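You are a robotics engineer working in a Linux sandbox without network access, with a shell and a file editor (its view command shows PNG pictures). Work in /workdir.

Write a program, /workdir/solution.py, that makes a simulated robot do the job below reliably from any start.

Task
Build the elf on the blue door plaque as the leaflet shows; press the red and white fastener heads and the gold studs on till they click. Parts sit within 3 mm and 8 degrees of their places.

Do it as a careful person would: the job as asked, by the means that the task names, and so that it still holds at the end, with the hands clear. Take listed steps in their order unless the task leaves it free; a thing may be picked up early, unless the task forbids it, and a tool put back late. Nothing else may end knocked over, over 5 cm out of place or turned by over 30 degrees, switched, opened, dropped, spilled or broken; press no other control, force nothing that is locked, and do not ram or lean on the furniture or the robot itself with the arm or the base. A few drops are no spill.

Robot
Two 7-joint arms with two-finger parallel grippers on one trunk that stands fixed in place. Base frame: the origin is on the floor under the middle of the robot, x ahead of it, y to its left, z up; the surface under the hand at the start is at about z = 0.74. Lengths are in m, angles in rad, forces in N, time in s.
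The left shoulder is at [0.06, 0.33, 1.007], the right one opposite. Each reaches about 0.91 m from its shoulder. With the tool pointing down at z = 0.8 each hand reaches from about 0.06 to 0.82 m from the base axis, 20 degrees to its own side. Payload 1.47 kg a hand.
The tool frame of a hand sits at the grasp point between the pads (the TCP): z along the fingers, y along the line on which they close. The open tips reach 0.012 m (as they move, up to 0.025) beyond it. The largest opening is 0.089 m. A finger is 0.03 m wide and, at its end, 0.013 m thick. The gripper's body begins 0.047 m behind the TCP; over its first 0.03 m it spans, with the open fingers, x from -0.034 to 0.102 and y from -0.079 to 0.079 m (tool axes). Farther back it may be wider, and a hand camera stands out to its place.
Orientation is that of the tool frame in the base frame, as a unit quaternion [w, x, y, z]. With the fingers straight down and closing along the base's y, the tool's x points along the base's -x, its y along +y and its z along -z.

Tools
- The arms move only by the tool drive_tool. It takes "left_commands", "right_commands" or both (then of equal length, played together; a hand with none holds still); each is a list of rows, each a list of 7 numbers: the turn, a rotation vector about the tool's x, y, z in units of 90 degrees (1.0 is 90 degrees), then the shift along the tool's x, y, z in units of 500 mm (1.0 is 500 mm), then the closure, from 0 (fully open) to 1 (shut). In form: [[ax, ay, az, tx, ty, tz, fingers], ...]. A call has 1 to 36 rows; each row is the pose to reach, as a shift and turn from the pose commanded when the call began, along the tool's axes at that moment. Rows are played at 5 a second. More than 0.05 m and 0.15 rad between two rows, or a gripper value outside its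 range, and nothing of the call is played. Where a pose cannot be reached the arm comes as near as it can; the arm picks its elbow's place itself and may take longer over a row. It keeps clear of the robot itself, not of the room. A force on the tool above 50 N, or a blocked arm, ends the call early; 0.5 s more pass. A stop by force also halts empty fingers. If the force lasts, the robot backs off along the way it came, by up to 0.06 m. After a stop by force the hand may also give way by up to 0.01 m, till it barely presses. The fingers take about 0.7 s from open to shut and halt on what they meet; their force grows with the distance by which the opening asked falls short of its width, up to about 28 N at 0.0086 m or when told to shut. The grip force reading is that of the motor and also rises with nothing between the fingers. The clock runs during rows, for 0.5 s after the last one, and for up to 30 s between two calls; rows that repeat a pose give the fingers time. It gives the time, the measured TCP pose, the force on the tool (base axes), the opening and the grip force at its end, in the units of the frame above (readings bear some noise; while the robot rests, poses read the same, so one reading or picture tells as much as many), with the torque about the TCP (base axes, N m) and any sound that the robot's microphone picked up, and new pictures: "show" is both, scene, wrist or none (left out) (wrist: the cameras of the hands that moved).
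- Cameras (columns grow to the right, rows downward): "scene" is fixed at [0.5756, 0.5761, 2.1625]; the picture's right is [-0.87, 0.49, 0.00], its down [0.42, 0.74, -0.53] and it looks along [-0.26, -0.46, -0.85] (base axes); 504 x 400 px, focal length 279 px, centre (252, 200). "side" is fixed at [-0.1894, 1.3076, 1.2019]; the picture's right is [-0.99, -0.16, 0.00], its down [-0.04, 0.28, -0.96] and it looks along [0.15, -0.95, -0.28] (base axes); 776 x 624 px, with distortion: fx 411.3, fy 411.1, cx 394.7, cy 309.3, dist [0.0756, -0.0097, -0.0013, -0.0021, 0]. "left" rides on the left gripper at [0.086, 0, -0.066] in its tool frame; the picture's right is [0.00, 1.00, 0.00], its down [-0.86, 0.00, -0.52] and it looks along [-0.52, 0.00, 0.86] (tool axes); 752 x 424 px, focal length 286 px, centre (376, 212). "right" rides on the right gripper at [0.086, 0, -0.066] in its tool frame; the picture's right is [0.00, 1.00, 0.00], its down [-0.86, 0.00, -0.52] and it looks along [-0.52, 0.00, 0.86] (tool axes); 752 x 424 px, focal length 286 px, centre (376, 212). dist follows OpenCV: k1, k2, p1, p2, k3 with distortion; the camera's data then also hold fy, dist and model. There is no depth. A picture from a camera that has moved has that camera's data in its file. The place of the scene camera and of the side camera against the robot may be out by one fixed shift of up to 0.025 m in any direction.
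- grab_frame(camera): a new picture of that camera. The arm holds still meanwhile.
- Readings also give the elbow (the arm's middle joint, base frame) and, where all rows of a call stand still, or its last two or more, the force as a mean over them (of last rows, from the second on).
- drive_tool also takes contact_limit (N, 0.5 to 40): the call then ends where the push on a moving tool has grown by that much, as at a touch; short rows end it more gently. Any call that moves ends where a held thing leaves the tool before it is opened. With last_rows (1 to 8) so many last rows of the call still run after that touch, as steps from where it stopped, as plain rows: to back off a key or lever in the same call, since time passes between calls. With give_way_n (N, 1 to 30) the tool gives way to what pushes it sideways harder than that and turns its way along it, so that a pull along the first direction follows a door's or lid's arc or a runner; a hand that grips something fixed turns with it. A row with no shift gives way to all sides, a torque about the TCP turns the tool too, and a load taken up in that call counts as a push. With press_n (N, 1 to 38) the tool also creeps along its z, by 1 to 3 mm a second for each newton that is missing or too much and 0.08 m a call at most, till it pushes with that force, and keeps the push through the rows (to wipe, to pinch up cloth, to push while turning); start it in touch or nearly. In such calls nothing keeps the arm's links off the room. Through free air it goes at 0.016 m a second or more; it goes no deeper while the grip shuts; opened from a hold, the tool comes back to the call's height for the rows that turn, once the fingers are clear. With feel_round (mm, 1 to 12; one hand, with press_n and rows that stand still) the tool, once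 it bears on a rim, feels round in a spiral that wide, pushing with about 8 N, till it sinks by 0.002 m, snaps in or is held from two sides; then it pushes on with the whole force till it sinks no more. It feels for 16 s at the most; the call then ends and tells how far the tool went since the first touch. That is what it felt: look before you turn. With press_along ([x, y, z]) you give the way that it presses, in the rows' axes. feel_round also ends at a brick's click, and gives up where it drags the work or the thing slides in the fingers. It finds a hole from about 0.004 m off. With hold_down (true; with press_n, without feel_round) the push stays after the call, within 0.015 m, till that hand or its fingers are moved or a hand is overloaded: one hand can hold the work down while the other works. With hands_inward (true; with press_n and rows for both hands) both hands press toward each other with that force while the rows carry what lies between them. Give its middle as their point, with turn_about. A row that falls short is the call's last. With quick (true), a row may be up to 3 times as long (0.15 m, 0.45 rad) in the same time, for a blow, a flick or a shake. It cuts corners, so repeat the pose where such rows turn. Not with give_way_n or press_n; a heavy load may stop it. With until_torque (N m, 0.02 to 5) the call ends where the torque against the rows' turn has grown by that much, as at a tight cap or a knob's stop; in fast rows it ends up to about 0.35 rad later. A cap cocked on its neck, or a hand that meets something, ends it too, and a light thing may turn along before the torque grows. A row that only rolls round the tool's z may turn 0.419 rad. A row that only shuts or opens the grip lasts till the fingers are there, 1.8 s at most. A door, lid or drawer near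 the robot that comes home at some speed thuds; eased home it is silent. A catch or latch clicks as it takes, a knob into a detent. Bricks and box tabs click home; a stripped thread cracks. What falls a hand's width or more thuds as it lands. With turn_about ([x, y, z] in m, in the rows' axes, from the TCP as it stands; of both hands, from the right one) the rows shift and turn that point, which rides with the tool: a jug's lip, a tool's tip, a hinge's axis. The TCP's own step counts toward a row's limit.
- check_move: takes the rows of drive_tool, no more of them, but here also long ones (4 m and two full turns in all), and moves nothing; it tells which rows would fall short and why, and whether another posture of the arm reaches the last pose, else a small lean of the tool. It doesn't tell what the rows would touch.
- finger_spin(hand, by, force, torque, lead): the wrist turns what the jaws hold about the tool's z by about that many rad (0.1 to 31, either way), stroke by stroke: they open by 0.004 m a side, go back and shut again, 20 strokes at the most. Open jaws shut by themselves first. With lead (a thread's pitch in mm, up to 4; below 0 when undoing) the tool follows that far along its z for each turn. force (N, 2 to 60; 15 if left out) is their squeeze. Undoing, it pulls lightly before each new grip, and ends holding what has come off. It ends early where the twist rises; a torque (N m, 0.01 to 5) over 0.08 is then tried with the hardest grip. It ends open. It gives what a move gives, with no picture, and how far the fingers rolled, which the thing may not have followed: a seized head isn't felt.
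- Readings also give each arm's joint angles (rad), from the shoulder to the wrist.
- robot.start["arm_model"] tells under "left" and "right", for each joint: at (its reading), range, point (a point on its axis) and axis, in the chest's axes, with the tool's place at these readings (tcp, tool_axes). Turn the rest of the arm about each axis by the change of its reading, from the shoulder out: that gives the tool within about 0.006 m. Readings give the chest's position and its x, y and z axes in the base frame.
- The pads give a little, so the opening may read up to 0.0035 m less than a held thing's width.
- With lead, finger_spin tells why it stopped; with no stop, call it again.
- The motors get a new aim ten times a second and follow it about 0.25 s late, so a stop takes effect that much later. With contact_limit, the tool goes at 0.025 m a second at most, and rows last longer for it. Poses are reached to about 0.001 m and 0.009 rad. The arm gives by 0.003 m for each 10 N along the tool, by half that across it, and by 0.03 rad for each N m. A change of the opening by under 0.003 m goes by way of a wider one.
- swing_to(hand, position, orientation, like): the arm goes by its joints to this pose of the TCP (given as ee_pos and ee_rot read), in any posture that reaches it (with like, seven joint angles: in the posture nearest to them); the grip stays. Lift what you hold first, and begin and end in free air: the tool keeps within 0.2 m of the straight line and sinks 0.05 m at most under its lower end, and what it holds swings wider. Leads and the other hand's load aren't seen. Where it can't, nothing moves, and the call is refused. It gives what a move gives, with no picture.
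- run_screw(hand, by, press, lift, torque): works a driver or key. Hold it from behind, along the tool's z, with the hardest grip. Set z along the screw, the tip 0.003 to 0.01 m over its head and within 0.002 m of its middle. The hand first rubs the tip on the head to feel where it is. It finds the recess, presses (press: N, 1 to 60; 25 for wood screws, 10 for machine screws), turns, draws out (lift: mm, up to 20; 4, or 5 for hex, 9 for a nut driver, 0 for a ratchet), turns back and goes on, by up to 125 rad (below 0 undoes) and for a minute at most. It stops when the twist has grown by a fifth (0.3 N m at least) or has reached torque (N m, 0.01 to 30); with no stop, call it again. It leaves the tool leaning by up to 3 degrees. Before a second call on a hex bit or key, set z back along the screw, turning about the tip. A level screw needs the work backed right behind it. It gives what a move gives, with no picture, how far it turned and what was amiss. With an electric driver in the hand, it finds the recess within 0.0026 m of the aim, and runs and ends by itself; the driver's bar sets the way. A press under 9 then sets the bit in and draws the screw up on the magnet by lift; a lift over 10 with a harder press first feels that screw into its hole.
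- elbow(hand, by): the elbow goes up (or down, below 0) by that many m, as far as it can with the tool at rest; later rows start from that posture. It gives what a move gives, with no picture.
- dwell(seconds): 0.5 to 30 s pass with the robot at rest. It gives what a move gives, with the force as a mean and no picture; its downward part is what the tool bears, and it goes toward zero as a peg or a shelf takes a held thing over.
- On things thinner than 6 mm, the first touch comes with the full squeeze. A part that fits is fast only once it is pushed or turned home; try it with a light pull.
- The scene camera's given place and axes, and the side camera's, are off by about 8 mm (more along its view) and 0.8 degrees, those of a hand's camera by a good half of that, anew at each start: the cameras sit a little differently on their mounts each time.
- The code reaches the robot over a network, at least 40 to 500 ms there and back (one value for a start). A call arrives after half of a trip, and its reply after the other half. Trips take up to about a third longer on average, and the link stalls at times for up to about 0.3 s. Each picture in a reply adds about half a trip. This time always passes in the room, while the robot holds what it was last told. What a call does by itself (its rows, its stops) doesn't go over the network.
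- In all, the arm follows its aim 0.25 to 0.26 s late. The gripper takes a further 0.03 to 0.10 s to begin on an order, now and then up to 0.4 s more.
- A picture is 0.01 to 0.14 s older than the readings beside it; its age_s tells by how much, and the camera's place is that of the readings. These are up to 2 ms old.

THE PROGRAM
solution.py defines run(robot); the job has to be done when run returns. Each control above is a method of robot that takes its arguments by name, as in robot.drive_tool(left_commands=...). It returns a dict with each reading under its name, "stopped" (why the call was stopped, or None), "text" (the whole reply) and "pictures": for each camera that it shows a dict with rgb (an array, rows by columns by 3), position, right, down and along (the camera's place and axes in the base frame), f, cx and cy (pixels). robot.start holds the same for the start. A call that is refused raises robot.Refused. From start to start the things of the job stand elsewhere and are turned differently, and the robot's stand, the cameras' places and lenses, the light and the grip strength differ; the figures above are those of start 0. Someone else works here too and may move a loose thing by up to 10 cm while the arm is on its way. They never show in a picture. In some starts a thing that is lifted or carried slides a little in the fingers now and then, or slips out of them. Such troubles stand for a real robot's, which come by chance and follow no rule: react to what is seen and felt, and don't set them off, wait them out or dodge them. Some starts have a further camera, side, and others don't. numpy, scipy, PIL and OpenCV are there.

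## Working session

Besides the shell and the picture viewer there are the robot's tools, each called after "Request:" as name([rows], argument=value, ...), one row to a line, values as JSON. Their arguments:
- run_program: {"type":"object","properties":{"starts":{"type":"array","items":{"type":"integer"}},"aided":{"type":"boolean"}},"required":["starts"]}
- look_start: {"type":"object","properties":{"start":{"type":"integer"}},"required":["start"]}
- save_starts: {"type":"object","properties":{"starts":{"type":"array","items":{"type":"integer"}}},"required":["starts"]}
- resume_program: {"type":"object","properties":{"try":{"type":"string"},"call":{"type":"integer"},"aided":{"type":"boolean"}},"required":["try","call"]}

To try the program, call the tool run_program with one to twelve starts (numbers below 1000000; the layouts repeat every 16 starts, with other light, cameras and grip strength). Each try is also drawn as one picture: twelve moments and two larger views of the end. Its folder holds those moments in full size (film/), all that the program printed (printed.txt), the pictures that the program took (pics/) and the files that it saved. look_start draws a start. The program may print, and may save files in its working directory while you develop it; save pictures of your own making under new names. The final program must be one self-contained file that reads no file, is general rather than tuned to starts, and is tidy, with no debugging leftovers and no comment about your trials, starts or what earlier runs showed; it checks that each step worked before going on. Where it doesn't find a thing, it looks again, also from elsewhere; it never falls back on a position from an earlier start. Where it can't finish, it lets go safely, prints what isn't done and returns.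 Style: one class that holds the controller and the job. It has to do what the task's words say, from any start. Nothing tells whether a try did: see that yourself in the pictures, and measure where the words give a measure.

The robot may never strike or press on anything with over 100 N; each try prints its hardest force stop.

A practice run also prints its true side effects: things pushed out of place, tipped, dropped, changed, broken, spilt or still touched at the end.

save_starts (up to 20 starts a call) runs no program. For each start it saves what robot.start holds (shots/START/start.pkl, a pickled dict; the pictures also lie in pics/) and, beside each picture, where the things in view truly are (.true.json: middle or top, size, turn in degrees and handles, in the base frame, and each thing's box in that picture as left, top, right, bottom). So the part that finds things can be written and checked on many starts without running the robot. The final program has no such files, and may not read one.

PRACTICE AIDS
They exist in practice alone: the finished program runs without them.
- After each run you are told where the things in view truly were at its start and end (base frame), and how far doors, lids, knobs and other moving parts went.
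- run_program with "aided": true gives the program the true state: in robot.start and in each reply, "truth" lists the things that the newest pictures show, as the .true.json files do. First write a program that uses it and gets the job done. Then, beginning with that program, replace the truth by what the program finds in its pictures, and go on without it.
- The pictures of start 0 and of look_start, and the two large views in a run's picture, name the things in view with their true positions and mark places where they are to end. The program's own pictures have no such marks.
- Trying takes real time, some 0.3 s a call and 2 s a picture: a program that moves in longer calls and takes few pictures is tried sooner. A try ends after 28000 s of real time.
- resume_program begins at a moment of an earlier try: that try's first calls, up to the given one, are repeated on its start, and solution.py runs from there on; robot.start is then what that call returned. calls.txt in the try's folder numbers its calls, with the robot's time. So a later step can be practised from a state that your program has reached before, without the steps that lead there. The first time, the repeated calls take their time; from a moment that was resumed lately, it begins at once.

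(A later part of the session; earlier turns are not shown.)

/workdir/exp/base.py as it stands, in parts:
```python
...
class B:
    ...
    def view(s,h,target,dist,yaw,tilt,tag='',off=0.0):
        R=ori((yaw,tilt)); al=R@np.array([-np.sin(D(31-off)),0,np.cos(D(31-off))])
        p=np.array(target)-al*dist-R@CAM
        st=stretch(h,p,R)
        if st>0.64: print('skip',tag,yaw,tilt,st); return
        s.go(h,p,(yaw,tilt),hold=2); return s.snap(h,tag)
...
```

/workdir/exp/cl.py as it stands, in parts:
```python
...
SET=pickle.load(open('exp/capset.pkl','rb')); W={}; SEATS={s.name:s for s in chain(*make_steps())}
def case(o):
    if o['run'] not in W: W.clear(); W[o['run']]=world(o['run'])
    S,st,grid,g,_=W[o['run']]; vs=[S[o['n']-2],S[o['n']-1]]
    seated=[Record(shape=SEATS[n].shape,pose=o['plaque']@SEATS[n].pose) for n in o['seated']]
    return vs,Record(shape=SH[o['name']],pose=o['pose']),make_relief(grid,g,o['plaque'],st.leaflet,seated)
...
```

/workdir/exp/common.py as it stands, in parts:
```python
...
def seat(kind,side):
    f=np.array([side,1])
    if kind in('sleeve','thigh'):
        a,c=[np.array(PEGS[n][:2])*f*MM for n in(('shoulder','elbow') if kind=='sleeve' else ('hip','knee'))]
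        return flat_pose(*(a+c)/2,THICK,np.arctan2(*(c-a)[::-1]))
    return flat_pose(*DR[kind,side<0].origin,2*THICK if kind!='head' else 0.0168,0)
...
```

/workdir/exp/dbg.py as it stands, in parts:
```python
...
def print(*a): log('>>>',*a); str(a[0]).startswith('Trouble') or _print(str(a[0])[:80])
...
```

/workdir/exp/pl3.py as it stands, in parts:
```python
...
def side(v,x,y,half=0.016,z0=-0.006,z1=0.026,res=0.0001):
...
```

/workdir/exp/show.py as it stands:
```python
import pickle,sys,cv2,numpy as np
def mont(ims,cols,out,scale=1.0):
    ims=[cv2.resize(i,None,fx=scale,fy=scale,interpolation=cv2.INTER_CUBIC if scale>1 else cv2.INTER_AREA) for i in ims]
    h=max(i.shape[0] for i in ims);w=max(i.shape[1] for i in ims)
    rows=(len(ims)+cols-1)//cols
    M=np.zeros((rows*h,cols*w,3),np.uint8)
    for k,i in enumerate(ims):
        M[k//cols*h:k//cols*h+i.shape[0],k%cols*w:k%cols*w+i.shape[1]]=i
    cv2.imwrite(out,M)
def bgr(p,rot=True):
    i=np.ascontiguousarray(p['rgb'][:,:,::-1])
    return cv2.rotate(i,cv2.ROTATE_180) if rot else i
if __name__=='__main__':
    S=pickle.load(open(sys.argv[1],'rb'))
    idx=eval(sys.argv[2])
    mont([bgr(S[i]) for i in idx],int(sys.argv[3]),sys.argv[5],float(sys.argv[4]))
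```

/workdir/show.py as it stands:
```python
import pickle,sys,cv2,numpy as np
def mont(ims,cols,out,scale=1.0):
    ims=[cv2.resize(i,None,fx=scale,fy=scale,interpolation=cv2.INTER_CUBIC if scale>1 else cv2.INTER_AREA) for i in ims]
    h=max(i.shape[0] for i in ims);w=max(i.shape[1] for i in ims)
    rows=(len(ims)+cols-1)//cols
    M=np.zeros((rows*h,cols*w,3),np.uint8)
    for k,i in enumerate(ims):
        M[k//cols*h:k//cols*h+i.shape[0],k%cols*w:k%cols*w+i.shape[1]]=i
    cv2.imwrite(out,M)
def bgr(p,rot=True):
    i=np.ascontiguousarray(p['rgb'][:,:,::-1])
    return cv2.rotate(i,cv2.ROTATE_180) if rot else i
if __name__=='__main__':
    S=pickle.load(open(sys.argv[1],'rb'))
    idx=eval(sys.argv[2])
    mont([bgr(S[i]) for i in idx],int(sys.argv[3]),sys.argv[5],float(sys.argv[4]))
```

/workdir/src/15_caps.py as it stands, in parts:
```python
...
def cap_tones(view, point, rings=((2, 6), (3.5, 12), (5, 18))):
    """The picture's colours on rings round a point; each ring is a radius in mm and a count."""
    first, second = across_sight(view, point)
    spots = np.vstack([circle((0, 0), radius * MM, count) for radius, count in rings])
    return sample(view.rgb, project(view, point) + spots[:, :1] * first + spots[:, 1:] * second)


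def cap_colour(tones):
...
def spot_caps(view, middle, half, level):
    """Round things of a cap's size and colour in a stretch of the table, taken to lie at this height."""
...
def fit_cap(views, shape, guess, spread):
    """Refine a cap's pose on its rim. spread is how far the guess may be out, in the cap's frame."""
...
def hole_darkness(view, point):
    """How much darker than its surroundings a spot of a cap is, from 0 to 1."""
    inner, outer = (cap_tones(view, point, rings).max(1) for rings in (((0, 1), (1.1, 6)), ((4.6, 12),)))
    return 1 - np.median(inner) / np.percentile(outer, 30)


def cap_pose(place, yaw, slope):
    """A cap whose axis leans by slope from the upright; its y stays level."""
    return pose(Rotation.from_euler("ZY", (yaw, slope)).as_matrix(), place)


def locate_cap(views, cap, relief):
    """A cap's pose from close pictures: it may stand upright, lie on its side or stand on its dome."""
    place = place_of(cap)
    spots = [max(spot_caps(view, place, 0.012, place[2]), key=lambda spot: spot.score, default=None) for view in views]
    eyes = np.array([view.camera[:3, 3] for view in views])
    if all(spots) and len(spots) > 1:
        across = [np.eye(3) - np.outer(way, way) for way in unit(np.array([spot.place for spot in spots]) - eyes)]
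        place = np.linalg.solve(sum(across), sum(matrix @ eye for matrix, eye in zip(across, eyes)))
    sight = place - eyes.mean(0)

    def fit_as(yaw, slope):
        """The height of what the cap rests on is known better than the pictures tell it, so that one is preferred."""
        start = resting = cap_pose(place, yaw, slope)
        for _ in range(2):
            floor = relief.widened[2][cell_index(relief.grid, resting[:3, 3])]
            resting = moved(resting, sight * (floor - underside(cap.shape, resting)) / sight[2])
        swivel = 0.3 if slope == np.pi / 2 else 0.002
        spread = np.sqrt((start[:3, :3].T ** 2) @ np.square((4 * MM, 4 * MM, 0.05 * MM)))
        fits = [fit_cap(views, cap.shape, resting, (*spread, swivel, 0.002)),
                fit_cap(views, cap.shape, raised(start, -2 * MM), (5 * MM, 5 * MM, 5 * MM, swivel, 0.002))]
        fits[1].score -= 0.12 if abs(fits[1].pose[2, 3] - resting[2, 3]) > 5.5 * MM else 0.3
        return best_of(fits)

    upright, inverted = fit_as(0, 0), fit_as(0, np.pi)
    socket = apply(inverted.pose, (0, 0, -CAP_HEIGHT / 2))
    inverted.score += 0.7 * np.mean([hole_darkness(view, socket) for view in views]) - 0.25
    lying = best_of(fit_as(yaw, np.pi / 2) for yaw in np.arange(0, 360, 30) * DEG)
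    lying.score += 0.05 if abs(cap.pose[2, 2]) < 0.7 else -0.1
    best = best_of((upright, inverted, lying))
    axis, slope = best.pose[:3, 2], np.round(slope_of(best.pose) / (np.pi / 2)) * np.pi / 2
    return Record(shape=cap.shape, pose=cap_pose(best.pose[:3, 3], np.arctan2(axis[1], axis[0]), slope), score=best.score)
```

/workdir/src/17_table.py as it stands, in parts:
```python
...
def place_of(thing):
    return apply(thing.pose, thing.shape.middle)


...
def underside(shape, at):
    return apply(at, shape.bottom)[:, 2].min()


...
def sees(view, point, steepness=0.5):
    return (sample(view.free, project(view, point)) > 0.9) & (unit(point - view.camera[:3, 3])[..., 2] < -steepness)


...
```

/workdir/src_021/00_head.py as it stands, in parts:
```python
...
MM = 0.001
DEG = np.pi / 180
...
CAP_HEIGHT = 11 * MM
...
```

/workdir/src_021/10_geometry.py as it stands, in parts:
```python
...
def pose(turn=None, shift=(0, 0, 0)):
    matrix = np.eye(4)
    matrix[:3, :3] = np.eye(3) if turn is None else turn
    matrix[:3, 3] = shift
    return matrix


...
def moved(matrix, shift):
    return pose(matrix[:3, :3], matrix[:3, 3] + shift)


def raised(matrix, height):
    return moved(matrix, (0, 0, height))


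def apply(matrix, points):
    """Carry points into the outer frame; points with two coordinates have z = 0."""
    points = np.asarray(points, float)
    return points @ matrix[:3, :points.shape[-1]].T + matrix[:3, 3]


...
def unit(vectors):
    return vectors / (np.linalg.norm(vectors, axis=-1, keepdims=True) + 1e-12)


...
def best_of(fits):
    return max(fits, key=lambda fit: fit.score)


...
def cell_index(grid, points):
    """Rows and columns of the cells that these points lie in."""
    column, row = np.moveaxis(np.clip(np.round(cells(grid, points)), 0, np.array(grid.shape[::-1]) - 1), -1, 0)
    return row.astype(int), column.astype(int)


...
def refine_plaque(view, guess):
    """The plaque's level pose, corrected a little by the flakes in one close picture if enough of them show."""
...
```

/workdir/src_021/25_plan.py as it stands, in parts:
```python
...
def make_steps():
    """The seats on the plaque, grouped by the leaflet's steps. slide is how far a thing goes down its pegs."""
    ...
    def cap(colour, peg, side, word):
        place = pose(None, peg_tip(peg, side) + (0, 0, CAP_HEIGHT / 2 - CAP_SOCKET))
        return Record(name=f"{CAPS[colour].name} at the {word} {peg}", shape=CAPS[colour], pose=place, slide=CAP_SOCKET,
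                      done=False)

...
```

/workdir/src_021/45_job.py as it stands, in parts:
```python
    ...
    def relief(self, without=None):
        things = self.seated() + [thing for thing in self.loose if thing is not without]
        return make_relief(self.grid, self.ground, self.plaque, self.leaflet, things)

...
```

```bash
cd /workdir && cat src/20_arm.py; cat exp/dbg.py exp/e_drop.py exp/m_cap.py exp/m_flat.py exp/ed.py
```

```text
# ---------------------------------------------------------------- the arms

def outward(hand, places):
    """The yaw that has the camera on the side away from the shoulder; the wrist's last joint is centred there."""
    places = np.asarray(places)
    return np.arctan2(places[..., 1] - SIDE[hand] * SHOULDER[1], places[..., 0] - SHOULDER[0]) + np.pi


def unwound_angles(hand, tool):
    """Yaw, tilt and roll, with the yaw inside the range of the wrist's last joint."""
    angles, middle = tool_angles(tool), outward(hand, tool[:3, 3])
    angles[0] = middle + wrap(angles[0] - middle)
    return angles


def path(hand, stations, step):
    """Poses in short steps through the stations, the first left out."""
    poses = []
    for start, end in zip(stations, stations[1:]):
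        angles, turn = unwound_angles(hand, start), unwound_angles(hand, end) - unwound_angles(hand, start)
        shift = end[:3, 3] - start[:3, 3]
        count = int(np.ceil(max(np.linalg.norm(shift) / step, np.linalg.norm(turn) / 0.13) - 1e-6))
        poses += [pose(tool_turn(*(angles + share * turn)), start[:3, 3] + share * shift)
                  for share in np.arange(1, count + 1) / max(count, 1)]
    return poses or [stations[-1]]


def row_for(start, target, closure):
    six = as_six(inv(start) @ target)
    return [*(six[3:] / (np.pi / 2)).tolist(), *(six[:3] / 0.5).tolist(), closure]


def arm_shape(hand, tools):
    """How the arm stands at these tool poses with its elbow up: shoulder to wrist, the wrist's bend and its twist."""
    along = tools[..., :3, 2]
    flange = tools[..., :3, 3] - 0.247 * along - SHOULDER * (1, SIDE[hand], 1)
    forearm = unit(flange)
    for _ in range(3):
        across = unit(forearm - along * (forearm * along).sum(-1, keepdims=True))
        wrist = flange - 0.076 * across
        span = np.linalg.norm(wrist, axis=-1)
        droop = np.arccos(np.clip((0.3512 ** 2 + span ** 2 - 0.2977 ** 2) / (2 * 0.3512 * span), -1, 1))
        slope = (np.arcsin(wrist[..., 2] / span) - droop - 12.75 * DEG)[..., None]
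        level = unit(wrist[..., :2])
        forearm = np.concatenate([level * np.cos(slope), np.sin(slope)], -1)
    above = np.concatenate([-level * np.sin(slope), np.cos(slope)], -1)
    bend = np.arccos((forearm * along).sum(-1))
    # A tool that points above the forearm's line gets there only by way of the straight wrist.
    bend = np.where(-(along * above).sum(-1) < -0.5 * np.sin(bend), -bend, bend)
    twist = np.arctan2((across * tools[..., :3, 1]).sum(-1), (across * tools[..., :3, 0]).sum(-1))
    return Record(span=span, bend=bend, twist=twist, bearing=np.arctan2(level[..., 1], level[..., 0]))


def strain(hand, tools):
    """0 for a pose that the arm takes with ease, rising to 1 at its limits."""
    arm = arm_shape(hand, tools)
    yaw = wrap(np.arctan2(-tools[..., 0, 1], tools[..., 1, 1]) - outward(hand, tools[..., :3, 3]))
    return np.max([(arm.span - 0.60) / (REACH - 0.60), (0.24 - arm.span) / 0.04, (0.9 - arm.bend) / 0.62,
                   (np.maximum(abs(arm.twist), abs(yaw)) - 2.0) / 0.7, (-SIDE[hand] * arm.bearing - 0.6) / 0.45,
                   np.zeros_like(yaw)], 0)


def clear_of_table(tool, load=None):
    """The pose raised as far as needed for the hand and its load to pass over all that lies on the table."""
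    lowest = apply(tool, np.vstack([at_height(box((0, 0), (PAD_HALF, 0.02)), 0.025), GRIPPER_SKIN]))[:, 2].min()
    if load:
        lowest = min(lowest, apply(tool @ load.pose, load.shape.bottom)[:, 2].min())
    return raised(tool, max(CLEAR_Z - lowest, 0))


def route(hand, start, end, load, leaflet):
    """Poses through free air, bowed toward the shoulder or turned down where the straight way would be awkward."""
    direct = path(hand, (start, end), 0.045)
    halfway = direct[(len(direct) - 1) // 2]
    inward = np.r_[heading(outward(hand, halfway[:3, 3])), 0]
    ways = []
    for pull, droop in product((0, 0.04, 0.08, 0.14, 0.2), (0, 0.3, 0.6)) if len(direct) > 2 else [(0, 0)]:
        bow = pose(tool_turn(*tool_angles(halfway) - (0, droop, 0)), halfway[:3, 3] + pull * inward)
        stations = (start, bow, end) if pull or droop else (start, end)
        tools = np.array([clear_of_table(tool, load) for tool in path(hand, stations, 0.04)])
        trouble = 10 * max(strain(hand, tools).max() - max(strain(hand, np.array([start, end])).max(), 0.85), 0)
        # A wrist that comes near to straight may flip over.
        trouble += np.clip(0.7 - arm_shape(hand, tools).bend, 0, None).sum()
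        if leaflet is not None:
            points = np.array([apply(tool, GRIPPER_SKIN) for tool in tools])
            trouble += 500 * max((leaflet_height(leaflet, points) + 0.01 - points[..., 2]).max(), 0)
        ways.append((trouble + 3 * pull + droop, list(tools)))
    return min(ways, key=lambda way: way[0])[1]


def parking(hand, tilt=0.0):
    place = PARKING * (1, SIDE[hand], 1)
    return pose(tool_turn(outward(hand, place), tilt), place)


def nearer_hand(place):
    return "left" if place[1] > 0 else "right"


def aim_camera(target, distance, yaw, tilt, off=0.0):
    """The tool pose whose camera sees a point from this distance, by the angle off toward the fingers."""
    turn = tool_turn(yaw, tilt)
    sight = np.array([-np.sin(CAMERA_SLANT - off), 0, np.cos(CAMERA_SLANT - off)])
    return pose(turn, np.asarray(target) - turn @ (CAMERA_PLACE + distance * sight))


def camera_pose(hand, target, distance, turn, tilt, off=0.0):
    """The easy pose from which the camera sees a point nearly as wished; turn counts from the outward yaw."""
    options = [(turn + more, lean) for more in np.arange(-2, 2.1, 0.2) for lean in np.arange(-20, 56, 3) * DEG]
    aimed = np.array([aim_camera(target, distance, outward(hand, target) + yaw, lean, off) for yaw, lean in options])
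    tools = np.array([clear_of_table(tool) for tool in aimed])
    costs = [0.25 * abs(yaw - turn) + 1.2 * abs(lean - tilt) for yaw, lean in options] + 10 * (tools - aimed)[:, 2, 3]
    load = strain(hand, tools)
    return tools[np.argmin(costs + 0.6 * load ** 2 + 10 * (load > 0.9))]


def fit_mount(sightings, level=None):
    """The camera's offset on its mount and the plaque's pose that explain all sightings, and their scatter in px."""
    rough = sightings[0][1].pose
    start = flat_pose(*rough[:3, 3], yaw_of(rough))

    def residuals(values):
        plaque = start @ nudge(values[6:])
        errors = [(project(Record(camera=view.given @ nudge(values), f=view.f, centre=view.centre),
                           apply(plaque, seen.points)) - seen.pixels).ravel() for view, seen in sightings]
        touch = [] if level is None else [(plaque[2, 3] - level) / (0.1 * MM)]
        return np.concatenate(errors + [values[:6] / 0.01, touch])

    fit = least_squares(residuals, np.zeros(12), x_scale=MM, loss="soft_l1", f_scale=1.0)
    return nudge(fit.x), start @ nudge(fit.x[6:]), np.sqrt(np.mean(fit.fun ** 2))
import pickle, time, traceback
np.set_printoptions(precision=1,suppress=True,linewidth=200)
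K6=np.array([1e3,1e3,1e3,57.3,57.3,57.3])
def extra(r): return [l for l in r['text'].split('\n') if l and not l.startswith(('t:','left_','right_','chest','truth','right joints','left joints','stops so far'))]
B=[None]
LOG=open('log.txt','w'); _print=print
def log(*a): _print('[%d|%.0f]'%(len(B[0].shots),B[0].reply['t']),*a,flush=True,file=LOG)
def print(*a): log('>>>',*a); str(a[0]).startswith('Trouble') or _print(str(a[0])[:80])
def light(t): return Record(name=t.shape.name,pose=t.pose,score=t.score)
def wrapf(name,after):
    f=globals()[name]
    def g(*a,**k):
        r=f(*a,**k); after(r,*a,**k); return r
    globals()[name]=g
def note(**k): B[0].notes.append(dict(n=len(B[0].shots),**k))
def d6(a,b): return as_six(inv(a)@b)*K6
def _lc(r,view,thing,at):
    now=refit([view],thing.shape,at,4*MM,.3*MM,.01,.1); note(what='last',name=thing.shape.name,pose=at,fit=r)
    log(' last %.2f'%now.score,(now.pose-at)[:3,3]*1e3,None if r is None else (r-at)[:3,3]*1e3)
wrapf('last_check',_lc)
def _ml(r,view,load):
    e=view.tool@load.pose; note(what='load',name=load.shape.name,pose=e,fit=r); m=(*load.shape.middle,0,1); log(' load %.2f'%refit([view],load.shape,r,1e-5,1e-5,1e-4,1e-4).score,(inv(view.tool)@(r-e)@m)[:3]*1e3,d6(e,r)[3:])
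wrapf('measure_load',_ml)
wrapf('refine_plaque',lambda r,v,g: log(' plaque',None if r is g else d6(g,r)[[0,1,2,5]]))
def _sits(r,views,shape,seat):
    f=refit(views,shape,seat,4*MM,4*MM,.1,.1); note(what='sits',name=shape.name,pose=seat,fit=f.pose); log(' sits',shape.name,bool(r),'%.2f'%f.score,d6(seat,f.pose))
wrapf('sits',_sits)
def _lo(f,views,thing,relief): note(what='cap',name=thing.shape.name,pose=thing.pose,fit=f.pose); log(' cap',thing.shape.kind,'%.2f'%f.score,place_of(f)*1e3,'%.0f'%(slope_of(f.pose)/DEG),[cap_colour(cap_tones(v,place_of(f))) for v in views])
wrapf('locate_cap',_lo)
class X(ElfBuilder):
    def __init__(s,r): super().__init__(r); s.shots=[]; s.notes=[]; s.tag=''; B[0]=s
    def look(s,h):
        r=s.robot.grab_frame(camera=h); v=s.view_from(h,r['pictures'][h]); w=Record(**vars(v)); w.tag=s.tag; w.gain=s.gain[h].copy(); w.shift=s.shift[h].copy(); w.rgb=None; w.free=None; w.truth=r.get('truth'); w.t=s.reply['t']; s.shots.append(w); return v
    def save(s): pickle.dump(s.shots,open('shots.pkl','wb')); pickle.dump(dict(mount=s.mount,shift=s.shift,gain=s.gain,plaque=s.plaque,leaflet=s.leaflet,notes=s.notes,ground=None if s.ground is None else np.uint8(np.round((s.ground-TABLE_Z)*1e3)),corner=s.grid and s.grid.corner),open('state.pkl','wb'))
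    def say(s,h,tag='',T=None):
        e='' if T is None else 'err %s'%((s.tool(h)[:3,3]-T[:3,3])*1e3)
        log(tag,e,'w %.1f'%(s.width(h)*1e3),(s.reply['stopped'] or '')[:(17 if 'contact' in (s.reply['stopped'] or '') else 200)],[l[:150] for l in extra(s.reply) if l!=s.reply['stopped']][:3] or '')
    def drive(s,h,poses,opening=None,**o):
        r=super().drive(h,poses,opening,**o)
        if not r or extra(s.reply) or 'give_way_n' in o and o['give_way_n']<10: s.say(h,'  drive %s'%list(o.values()),poses[-1])
        return r
    def head_for(s,h,T,o=None):
        j=s.joints(h); a=s.tool(h); r=super().head_for(h,T,o); k=s.joints(h)
        if j[5]*k[5]<0: log('FLIP',h,j,k,a[:3,3]*1e3,tool_angles(a)/DEG,T[:3,3]*1e3,tool_angles(T)/DEG)
        return r
    def swing(s,h,T): j=s.joints(h); r=super().swing(h,T); log('SWING',h,j,s.joints(h) if r else 'REFUSED',s.tool(h)[:3,3]*1e3); return r
    def survey(s):
        super().survey(); log('survey',as_six(s.plaque)*K6,' '.join('%s%.2f'%(t.shape.name[:3],t.score) for t in s.loose)); note(what='survey',loose=[light(t) for t in s.loose]); return True
    def inspect(s,h,t):
        s.tag='inspect'; r=super().inspect(h,t)
        if t.shape.flat: log('inspect',t.shape.name,'%.2f'%r.score,place_of(r)*1e3,'slope %.0f'%(slope_of(r.pose)/DEG)); note(what='part',name=t.shape.name,pose=t.pose,fit=r.pose)
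        return r
    def plan(s,t,seats,most=3):
        t0=time.time(); m=super().plan(t,seats,most)
        if most and m.cost==np.inf: note(what='inf',thing=light(t),loose=[light(x) for x in s.loose if x is not t],seated=[x.name for x in chain(*s.steps) if x.done],plaque=s.plaque)
        if most: log('PLAN',t.shape.name,m.hand,'%.1f'%m.cost,'w %.1f ov %.1f'%(m.width*1e3,m.overlap*1e3),tool_angles(m.source@m.grip)/DEG,'->',m.place.seat.name.split(' at the ')[-1] if m.place.seat else 'rest %s %.0f'%(m.place.pose[:3,3]*1e3,slope_of(m.place.pose)/DEG),tool_angles(m.place.pose@m.grip)/DEG,'lift %.1f'%(m.place.lift*1e3) if m.place.seat and t.shape.flat else '')
        return m
    def pick_up(s,t,m): s.tag='pick'; super().pick_up(t,m); log(' held w %.1f'%(s.width(m.hand)*1e3),(s.load.pose-inv(m.grip))[:3,3]*1e3)
    def put_on(s,p): s.tag='hover'; super().put_on(p)
    def track_plaque(s,v):
        p=s.plaque; super().track_plaque(v)
        if p is not s.plaque: log('PLAQUE MOVED',d6(p,s.plaque))
    def look_round(s,p,turn=0.): s.tag='round'; super().look_round(p,turn); log('round',p*1e3,' '.join('%s%.2f'%(t.shape.name[:3],t.score) for t in s.loose if t.shape.flat or t.score>.7)); note(what='round',loose=[light(t) for t in s.loose])
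    def check_seats(s,x): s.tag='check'; super().check_seats(x)
def run(robot):
    b=X(robot)
    try: b.build()
    finally: b.save(); log('cpu %.0f'%time.process_time())
class Y(X):
    def put_on(s,P):
        sh=s.load.shape; h=s.load.hand; r=s.rng; pf,pc,most=MODE
        if s.tried.count(sh.kind)<most*count_kind(s,sh) and r.random()<(pf if sh.flat and (sh.kind!='head' or not pc) else .7 if sh.flat else pc):
            s.tried.append(sh.kind); a,b=s.tool(h),s.tool_for(s.plaque@P.aim)
            T=moved(b,(a-b)[:3,3]*(0 if r.random()<.4 else r.random()**2))
            if not sh.flat and r.random()<.6:
                T=moved(b,apply(s.plaque,r.uniform(-1,1,2)*(.11,.12)-(0,.03))-(s.plaque@P.aim)[:3,3])
                if strain(h,clear_of_table(T,s.load))>.9: T=b
            if sh.flat and not sh.knob and r.random()<.35:
                y,t,_=tool_angles(a); Q=[pose(tool_turn(y+d,-50*DEG if t>10*DEG else 80*DEG),T[:3,3]) for d in np.arange(0,6.2,.3)]
                Q=np.array([clear_of_table(q,s.load) for q in Q]); k=strain(h,Q)
                if k.min()<.8: T=Q[k.argmin()]
            s.travel(h,T); at=s.tool(h)@s.load.pose
            log('DROP',sh.name,at[:3,3]*1e3,'%.0f'%(slope_of(at)/DEG)); note(what='drop',name=sh.name,pose=at,plaque=s.plaque,seated=[x.name for x in chain(*s.steps) if x.done]); s.set_opening(h,s.width(h)+.02); s.set_opening(h,0)
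            s.check_load(h)
        super().put_on(P)
    def search(s,seats):
        s.vain+=1
        if s.vain>2:
            log('GIVE UP',[x.name for x in seats]); s.vain=0
            if seats[0].shape.flat: raise SystemExit
            for x in seats: x.done=True
            raise RuntimeError('skipped')
        super().search(seats)
    def let_go(s):
        if s.tag=='hover': s.vain=0
        super().let_go()
    def persist(s,task,tries,*a):
        if a and not a[0][0].shape.flat and not MODE[1]: return True
        return super().persist(task,tries+(30*(not a[0][0].shape.flat)+6 if a else 0),*a)
def count_kind(s,sh): return sum(x.shape.kind==sh.kind for x in chain(*s.steps))
def run(robot):
    b=Y(robot); b.tried=[]; b.vain=0; b.rng=np.random.default_rng(int(abs(robot.start['left_ee_pos'][0])*1e4))
    try: b.build()
    except SystemExit: _print('gave up')
    finally: b.save(); log('cpu %.0f'%time.process_time())
MODE=(0,.8,2)
MODE=(.65,0,2)
def sub(f,a,b):
    s=open('/workdir/src/'+f).read(); assert s.count(a)==1,(f,s.count(a),a); open('/workdir/src/'+f,'w').write(s.replace(a,b))
```

```bash
cd /workdir && cat exp/lib.py exp/cl.py exp/g3.py; cat py; ls runs | tail -20; df -h . | tail -1
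```

```text
import glob,pickle,time
exec(''.join(open(f).read() for f in sorted(glob.glob('/workdir/src/*.py')) if int(f.split('/')[-1][:2])<40))
np.set_printoptions(precision=2,suppress=True,linewidth=200)
def oldview(p,he):
    M=np.stack([p['right'],p['down'],p['along']],1); U,_,Vt=np.linalg.svd(M)
    v=Record(rgb=p['rgb'].astype(np.float32),f=p['f'],centre=np.array([p['cx'],p['cy']])-.5,camera=pose(U@Vt,p['position'])@nudge(he),tool=pose(p['tcp'][1],p['tcp'][0]),opening=p.get('width',.089))
    v.free=free_mask(v); return v
def draw(v,fits=(),scale=1,box=None):
    im=np.clip(v.rgb[...,::-1],0,255).astype(np.uint8).copy()
    for c in cv2.findContours((v.free>.5).astype(np.uint8),cv2.RETR_LIST,cv2.CHAIN_APPROX_NONE)[0]: cv2.polylines(im,[c],True,(0,255,255))
    im=cv2.resize(im,None,fx=scale,fy=scale,interpolation=cv2.INTER_CUBIC)
    for d,T in fits:
        e=edge_offsets(v,d,T,2)
        for u,ok in zip((project(v,apply(T,d.points))+.5)*scale-.5,e.found&(abs(e.offset)<.9)): cv2.circle(im,tuple(np.int32(np.clip(u,-1e4,1e4)+.5)),max(scale//2-1,0),(255,0,0) if ok else (255,0,255),-1)
    if box is not None:
        c=np.int32(np.clip(box[0],box[1],np.array(v.rgb.shape[1::-1])-box[1])*scale); r=box[1]*scale; im=im[c[1]-r:c[1]+r,c[0]-r:c[0]+r]
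    return im
import sys; sys.path.insert(0,"/workdir/exp")
from show import mont
def load(n):
    d=sorted(glob.glob('/workdir/runs/01[012]_start%d'%n))[-1] if isinstance(n,int) else '/workdir/runs/'+n
    S=pickle.load(open(d+'/shots.pkl','rb')); mount,plaque=pickle.load(open(d+'/cal.pkl','rb'))
    for v in S: v.rgb=v.rgb.astype(np.float32); v.free=v.free.astype(np.float32); v.camera=v.given@mount[v.hand]
    try: T=pickle.load(open(d+'/truth.pkl','rb'))
    except Exception: T=None
    return S,plaque,T
K6=np.array([1e3,1e3,1e3,57.3,57.3,57.3])
def loadn(n):
    S,P,T=load(n)
    if not hasattr(S[0],'gain'):
      for h in P:
        cs=[]
        for v in S:
            if v.tag=='cal' and v.hand==h:
                u=project(v,apply(P[h],np.array([(0,0),(0,-20),(15,-10),(-15,10),(0,20),(-20,-20)])*MM)); ok=sample(v.free,u)>.9
                if ok.any(): cs.append(np.median(sample(cv2.blur(v.rgb,(3,3)),u)[ok],0))
        g=np.float32((105,122,159))/np.median(cs,0)
        for v in S:
            if v.hand==h:
                v.rgb=v.rgb*np.float32(g); d=(P['left'][:3,3]+P['right'][:3,3])/2; d[2]=PLAQUE_Z; d=d-P[h][:3,3]; v.camera=moved(v.camera,d); v.tool=moved(v.tool,d)
      d=(P['left'][:3,3]+P['right'][:3,3])/2; P={h:flat_pose(d[0],d[1],PLAQUE_Z,yaw_of(P[h])) for h in P}
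    return S,P,T
def u8(a): return np.ascontiguousarray(np.clip(a[...,::-1],0,255).astype(np.uint8))
def load2(n):
    d=sorted(glob.glob('/workdir/runs/*_start%d'%n))[-1] if isinstance(n,int) else '/workdir/runs/'+n
    S=pickle.load(open(d+'/shots.pkl','rb')); st=Record(**pickle.load(open(d+'/state.pkl','rb'))); st.dir=d
    class L:
        tags=[v.tag for v in S]; raw=S
        def __len__(s): return len(S)
        def __getitem__(s,i):
            v=Record(**vars(S[i])); h=v.hand; v.rgb=v.rgb*st.gain[h]; dl=st.shift[h]-v.shift; v.camera=moved(v.given@st.mount[h],dl); v.tool=moved(v.tool,dl); v.free=free_mask(v); return v
        def of(s,*tags): return [s[i] for i,t in enumerate(s.tags) if t in tags]
    return L(),st
def load3(name):
    d=sorted(glob.glob('/workdir/runs/*_start%d'%name))[-1] if isinstance(name,int) else '/workdir/runs/'+name
    S=pickle.load(open(d+'/shots.pkl','rb')); st=Record(**pickle.load(open(d+'/state.pkl','rb'))); st.dir=d
    F=sorted((f for f in glob.glob(d+'/pics/*.png') if '/000_' not in f),key=lambda f:int(f.split('/')[-1].split('_')[0])); assert len(F)==len(S),(len(F),len(S))
    class L:
        tags=[v.tag for v in S]; raw=S
        def __len__(s): return len(S)
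        def __getitem__(s,i):
            v=Record(**vars(S[i])); h=v.hand; v.rgb=cv2.imread(F[i])[...,::-1]*st.gain[h]; dl=st.shift[h]-v.shift; v.camera=moved(v.given@st.mount[h],dl); v.tool=moved(v.tool,dl); v.free=free_mask(v); return v
    return L(),st
SH={s.name:s for s in DRAWINGS+BACKS+list(CAPS.values())}
def world(name):
    """grid, ground, state and surveyed things of a logged run"""
    S,st=load3(name); g=np.float32(st.ground)*MM+np.float32(TABLE_Z)
    half=(np.array(g.shape[::-1])-1)/2*MM; grid=ground_grid(st.corner+half,half-1e-7,MM); assert grid.shape==g.shape
    loose=[Record(shape=SH[t.name],pose=t.pose,score=t.score) for n in st.notes if n['what']=='survey' for t in n['loose']]
    return S,st,grid,g,loose
exec(open('exp/lib.py').read())
SET=pickle.load(open('exp/capset.pkl','rb')); W={}; SEATS={s.name:s for s in chain(*make_steps())}
def case(o):
    if o['run'] not in W: W.clear(); W[o['run']]=world(o['run'])
    S,st,grid,g,_=W[o['run']]; vs=[S[o['n']-2],S[o['n']-1]]
    seated=[Record(shape=SEATS[n].shape,pose=o['plaque']@SEATS[n].pose) for n in o['seated']]
    return vs,Record(shape=SH[o['name']],pose=o['pose']),make_relief(grid,g,o['plaque'],st.leaflet,seated)
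def crop(v,P,body,r=24,sc=3.2,txt=''):
    u=np.int32(project(v,P[:3,3])+.5); big=cv2.copyMakeBorder(u8(np.clip(v.rgb,0,None)**.7*5.3),200,200,200,200,0)
    im=cv2.resize(big[u[1]-r+200:u[1]+r+200,u[0]-r+200:u[0]+r+200],None,fx=sc,fy=sc,interpolation=cv2.INTER_CUBIC)
    for q in (cv2.convexHull(np.float32(project(v,apply(P,body))))[:,0]-u+r+.5)*sc-.5: cv2.circle(im,tuple(np.int32(q+.5)),1,(255,0,255),-1)
    cv2.putText(im,txt,(1,12),0,.42,(0,255,0)); return im
exec(open('exp/cl.py').read())
D=pickle.load(open('exp/caphyp.pkl','rb')); PG=np.array([s.pose[:3,3] for s in make_steps()[3]])
def cls(t): return 0 if t<45 else 88 if t<99 else 110 if t<150 else 180
def bests(o):
    r={}
    for h in o['H']:
        s=h['score']-(0 if not h['free'] else .12 if abs(h['dz'])>5.5e-3 else .3)
        if h['slope'] not in r or s>r[h['slope']][0]: r[h['slope']]=(s,h)
    return r
rows=[]
for i,o in enumerate(D):
    t=o['truth']
    if not t: continue
    onpeg=np.linalg.norm((apply(o['plaque'],PG)-t['centre'])[:,:2],axis=1).min()<.005
    if onpeg: continue
    r=bests(o); rows.append((cls(t['tilt']),o,r))
for c in (0,88,110,180):
    print('truth',c)
    R=[(o,r) for k,o,r in rows if k==c]
    R.sort(key=lambda x:x[1][c][0]-max(v[0] for k,v in x[1].items() if k!=c))
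    for o,r in R[:9]: print('  ',o['run'][9:],o['n'],o['name'][:3],o['truth']['tilt'],' '.join('%.2f'%r[k][0] for k in (0,88,110,180)),'dark110',np.round(r[110][1]['dark'],2),np.round(r[110][1]['facing'],1),'d180',np.round(r[180][1]['dark'],2))
    print('  n',len(R),'median',[round(np.median([r[k][0] for o,r in R]),2) for k in (0,88,110,180)])
#!/bin/bash
# bounded python
ulimit -v 2600000; export OMP_NUM_THREADS=1 OPENBLAS_NUM_THREADS=1; exec timeout ${T:-300} python3 -u "$@"
018_start75
018_start76
018_start77
018_start78
018_start79
018_start83
019_start65
019_start71
019_start72
019_start74
019_start75
019_start77
019_start79
019_start83
020_start65
020_start74
021_start106
021_start108
021_start110
021_start97
/dev/vda        252G  3.2G   78G   4% /
```

```bash
cd /workdir && cat > exp/g4.py <<'E'
exec(open('exp/g3.py').read().split("for c in (0,88")[0])
def decide(o,bias,k,thr,off,quick):
    sc={}
    for h in o['H']:
        s=h['score']-(0 if not h['free'] else .12 if abs(h['dz'])>5.5e-3 else .3)
        if h['slope']==180: s+=.7*np.mean(h['dark'])-.25
        elif h['slope']:
            d=[x for x,f in zip(h['dark'],h['facing']) if f>thr]
            s+=-bias+(k*(np.clip(np.mean(d),-.2,.4)-off) if d else 0)
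        sc[h['slope']]=max(sc.get(h['slope'],-9),s)
    if sc[0]>quick: sc.pop(88); sc.pop(110)
    return max(sc,key=sc.get),max(sc.values())
for a in [(.1,0,.5,0,9),(.1,.5,.4,.1,9),(.1,.5,.5,.1,9),(.1,.5,.3,.1,9),(.05,.5,.4,.1,9),(.12,.5,.4,.1,9),(.1,.5,.4,.1,.65),(.1,.5,.4,.1,.6),(.1,.8,.4,.1,9),(.1,.5,.4,.0,9)]:
    M={c:[0]*4 for c in (0,88,110,180)}
    for c,o,r in rows: M[c][(0,88,110,180).index(decide(o,*a)[0])]+=1
    print(a,M)
print([ (c,round(max(r[0][0] for k,o,r in rows if k==c),2)) for c in (88,110,180)])
E
./py exp/g4.py
```

```text
(0.1, 0, 0.5, 0, 9) {0: [58, 0, 1, 0], 88: [0, 27, 4, 0], 110: [1, 0, 12, 0], 180: [1, 0, 0, 18]}
(0.1, 0.5, 0.4, 0.1, 9) {0: [59, 0, 0, 0], 88: [1, 29, 1, 0], 110: [1, 0, 12, 0], 180: [1, 0, 0, 18]}
(0.1, 0.5, 0.5, 0.1, 9) {0: [59, 0, 0, 0], 88: [0, 27, 4, 0], 110: [1, 0, 12, 0], 180: [1, 0, 0, 18]}
(0.1, 0.5, 0.3, 0.1, 9) {0: [59, 0, 0, 0], 88: [1, 29, 1, 0], 110: [1, 0, 12, 0], 180: [1, 0, 0, 18]}
(0.05, 0.5, 0.4, 0.1, 9) {0: [55, 3, 1, 0], 88: [0, 30, 1, 0], 110: [1, 0, 12, 0], 180: [0, 0, 1, 18]}
(0.12, 0.5, 0.4, 0.1, 9) {0: [59, 0, 0, 0], 88: [1, 29, 1, 0], 110: [1, 0, 12, 0], 180: [1, 0, 0, 18]}
(0.1, 0.5, 0.4, 0.1, 0.65) {0: [59, 0, 0, 0], 88: [1, 29, 1, 0], 110: [1, 0, 12, 0], 180: [1, 0, 0, 18]}
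(0.1, 0.5, 0.4, 0.1, 0.6) {0: [59, 0, 0, 0], 88: [1, 29, 1, 0], 110: [1, 0, 12, 0], 180: [1, 0, 0, 18]}
(0.1, 0.8, 0.4, 0.1, 9) {0: [59, 0, 0, 0], 88: [1, 28, 2, 0], 110: [1, 0, 12, 0], 180: [0, 0, 1, 18]}
(0.1, 0.5, 0.4, 0.0, 9) {0: [59, 0, 0, 0], 88: [1, 28, 2, 0], 110: [1, 0, 12, 0], 180: [0, 0, 1, 18]}
[(88, np.float64(0.49)), (110, np.float64(0.47)), (180, np.float64(0.48))]
```

```bash
cd /workdir && cp -r src src_021b && cat > /tmp/e1.py <<'E'
exec(open('/workdir/exp/ed.py').read())
s=open('/workdir/src/15_caps.py').read()
a=s.index('def locate_cap(')
s=s[:a]+'''def locate_cap(views, cap, relief):
    """A cap's pose from close pictures: it may stand upright or on its dome, or lie on its side or its dome's side."""
    place = place_of(cap)
    spots = [max(spot_caps(view, place, 0.012, place[2]), key=lambda spot: spot.score, default=None) for view in views]
    eyes = np.array([view.camera[:3, 3] for view in views])
    if all(spots) and len(spots) > 1:
        across = [np.eye(3) - np.outer(way, way) for way in unit(np.array([spot.place for spot in spots]) - eyes)]
        place = np.linalg.solve(sum(across), sum(matrix @ eye for matrix, eye in zip(across, eyes)))
    sight = place - eyes.mean(0)

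    def fit_as(yaw, slope):
        """The height of what the cap rests on is known better than the pictures tell it, so that one is preferred."""
        start = resting = cap_pose(place, yaw * DEG, slope * DEG)
        for _ in range(2):
            floor = relief.widened[2][cell_index(relief.grid, resting[:3, 3])]
            resting = moved(resting, sight * (floor - underside(cap.shape, resting)) / sight[2])
        lying = 0 < slope < 180
        swivel = 0.3 if lying else 0.002
        spread = np.sqrt((start[:3, :3].T ** 2) @ np.square((4 * MM, 4 * MM, 0.05 * MM)))
        fits = [fit_cap(views, cap.shape, resting, (*spread, swivel, 0.002)),
                fit_cap(views, cap.shape, raised(start, -2 * MM), (5 * MM, 5 * MM, 5 * MM, swivel, 0.002))]
        fits[1].score -= 0.12 if abs(fits[1].pose[2, 3] - resting[2, 3]) > 5.5 * MM else 0.3
        fit = best_of(fits)
        # Where the socket faces a camera, it has to show as a dark spot.
        axis, socket = fit.pose[:3, 2], apply(fit.pose, (0, 0, -CAP_HEIGHT / 2))
        darks = [hole_darkness(view, socket) for view, eye in zip(views, eyes) if unit(socket - eye) @ axis > 0.4]
        dark = np.mean(darks) if darks else 0.1
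        bonus = 0.5 * np.clip(dark, -0.2, 0.4) - 0.15 if lying else 0.7 * dark - 0.25 if slope else 0
        return Record(shape=cap.shape, pose=cap_pose(fit.pose[:3, 3], np.arctan2(axis[1], axis[0]), slope * DEG),
                      score=fit.score + bonus)

    standing = best_of((fit_as(0, 0), fit_as(0, 180)))
    if standing.score > 0.62:
        return standing
    return best_of([standing] + [fit_as(yaw, slope) for yaw in range(0, 360, 30) for slope in (90, 110)])


def cap_on_peg(views, shape, seat):
    """The cap that stands on the peg of this seat, if these pictures show one."""
    views = [view for view in views if sees(view, seat[:3, 3], 0.7)]
    if not views:
        return None
    fit = fit_cap(views, shape, raised(seat, MM), (1.5 * MM, 1.5 * MM, 1.5 * MM, 0.1, 0.1))
    coloured = shape.kind in [cap_colour(cap_tones(view, fit.pose[:3, 3])) for view in views]
    return Record(shape=shape, pose=fit.pose, score=fit.score, coloured=coloured)
'''
open('/workdir/src/15_caps.py','w').write(s)
E
python3 /tmp/e1.py; cat > exp/op.py <<'E'
exec(open('exp/cl.py').read())
import collections
CS=make_steps()[3]; R=[]; seen=set()
for o in SET:
    if len(o['seated'])<9: continue
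    vs,th,rel=case(o)
    pl=refine_plaque(vs[0],o['plaque'])
    for s in CS:
        T=o['plaque']@s.pose
        if np.linalg.norm(T[:2,3]-o['pose'][:2,3])>.1: continue
        f=cap_on_peg(vs,s.shape,T)
        if f: R.append((s.name in o['seated'],s.shape.kind,f.score,f.coloured,np.linalg.norm((f.pose-T)[:2,3])*1e3,(f.pose-T)[2,3]*1e3,o['run'][9:],o['n'],s.name[-14:],np.linalg.norm(T[:2,3]-o['pose'][:2,3])*1e3))
pickle.dump(R,open('/tmp/op.pkl','wb'))
for k in ('red','white','gold'):
  for d in (True,False):
    r=[x for x in R if x[0]==d and x[1]==k]
    if r: print(k,d,len(r),'score pct',np.percentile([x[2] for x in r],(0,5,25,50,75,95,100)),'col %.2f'%np.mean([x[3] for x in r]),'xy',np.percentile([x[4] for x in r],(50,95,100)))
print(*[tuple(round(float(y),2) if isinstance(y,(float,np.floating)) else y for y in x) for x in R if not x[0] and x[2]>.35 and x[3]][:30],sep='\n')
E
time T=500 ./py exp/op.py
```

```text
red True 40 score pct [0.12 0.74 0.78 0.82 0.86 0.92 0.95] col 0.97 xy [0.41 0.68 0.94]
red False 221 score pct [0.06 0.08 0.11 0.14 0.2  0.82 0.89] col 0.10 xy [1.06 1.96 2.36]
white True 80 score pct [0.03 0.51 0.61 0.7  0.75 0.84 0.87] col 0.99 xy [0.42 0.75 0.97]
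white False 139 score pct [0.06 0.1  0.16 0.18 0.23 0.7  0.82] col 0.13 xy [0.75 1.9  2.48]
gold True 45 score pct [0.68 0.71 0.74 0.77 0.82 0.84 0.86] col 1.00 xy [0.27 0.74 0.82]
gold False 49 score pct [0.08 0.16 0.23 0.25 0.3  0.72 0.74] col 0.08 xy [0.93 1.94 2.07]
(False, 'red', 0.83, True, 0.46, 1.59, '97', 128, 'right shoulder', 2.37)
(False, 'red', 0.87, True, 0.29, 1.38, '97', 133, 'right shoulder', 1.93)
(False, 'red', 0.83, True, 0.23, 0.75, '97', 154, 'right shoulder', 2.19)
(False, 'red', 0.81, True, 0.24, 1.03, '97', 159, 'right shoulder', 1.88)
(False, 'white', 0.56, True, 0.23, 1.08, '97', 244, ' the left knee', 94.35)
(False, 'red', 0.84, True, 0.37, 0.33, '97', 248, ' left shoulder', 94.55)
(False, 'white', 0.64, True, 0.06, 0.77, '97', 248, ' the left knee', 18.09)
(False, 'red', 0.85, True, 0.48, 0.27, '97', 254, ' left shoulder', 56.33)
(False, 'red', 0.86, True, 0.44, 0.23, '97', 257, ' left shoulder', 57.72)
(False, 'gold', 0.73, True, 0.16, 1.04, '97', 288, 'he right ankle', 26.01)
(False, 'gold', 0.74, True, 0.3, 0.36, '97', 320, 'he right ankle', 28.56)
(False, 'white', 0.74, True, 0.75, 2.27, '108', 84, 'the left elbow', 2.27)
(False, 'white', 0.68, True, 0.54, 1.19, '108', 89, 'the left elbow', 2.33)
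(False, 'white', 0.76, True, 0.76, 1.53, '108', 94, 'the left elbow', 1.97)
(False, 'white', 0.7, True, 0.57, 1.28, '108', 99, 'the left elbow', 2.31)
(False, 'white', 0.7, True, 0.52, 1.86, '108', 114, 'he right elbow', 2.7)
(False, 'red', 0.63, True, 1.46, 0.93, '108', 167, ' left shoulder', 2.71)
(False, 'red', 0.57, True, 1.91, 3.16, '108', 255, ' the right hip', 2.86)
(False, 'red', 0.69, True, 1.56, 1.87, '108', 265, ' left shoulder', 2.83)
(False, 'red', 0.69, True, 1.35, 1.14, '108', 270, ' left shoulder', 3.7)
(False, 'red', 0.67, True, 0.34, 0.44, '108', 284, ' the right hip', 87.45)
(False, 'red', 0.67, True, 0.17, 0.65, '108', 292, ' the right hip', 86.57)
(False, 'red', 0.67, True, 0.32, 0.33, '108', 296, ' the right hip', 85.24)
(False, 'red', 0.7, True, 0.2, 0.23, '108', 332, ' the right hip', 85.01)
(False, 'white', 0.55, True, 0.3, 1.59, '106', 343, 'the right knee', 2.98)
(False, 'white', 0.61, True, 0.4, 1.72, '106', 348, 'the right knee', 2.77)
(False, 'white', 0.57, True, 0.17, 1.31, '106', 353, 'the right knee', 2.43)
(False, 'white', 0.55, True, 0.22, 1.35, '106', 358, 'the right knee', 3.29)
(False, 'white', 0.52, True, 0.08, 1.28, '106', 368, 'the right knee', 2.85)
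(False, 'white', 0.58, True, 0.2, 1.26, '106', 388, 'the right knee', 3.17)
real	0m52.868s
user	0m48.756s
sys	0m3.804s
```

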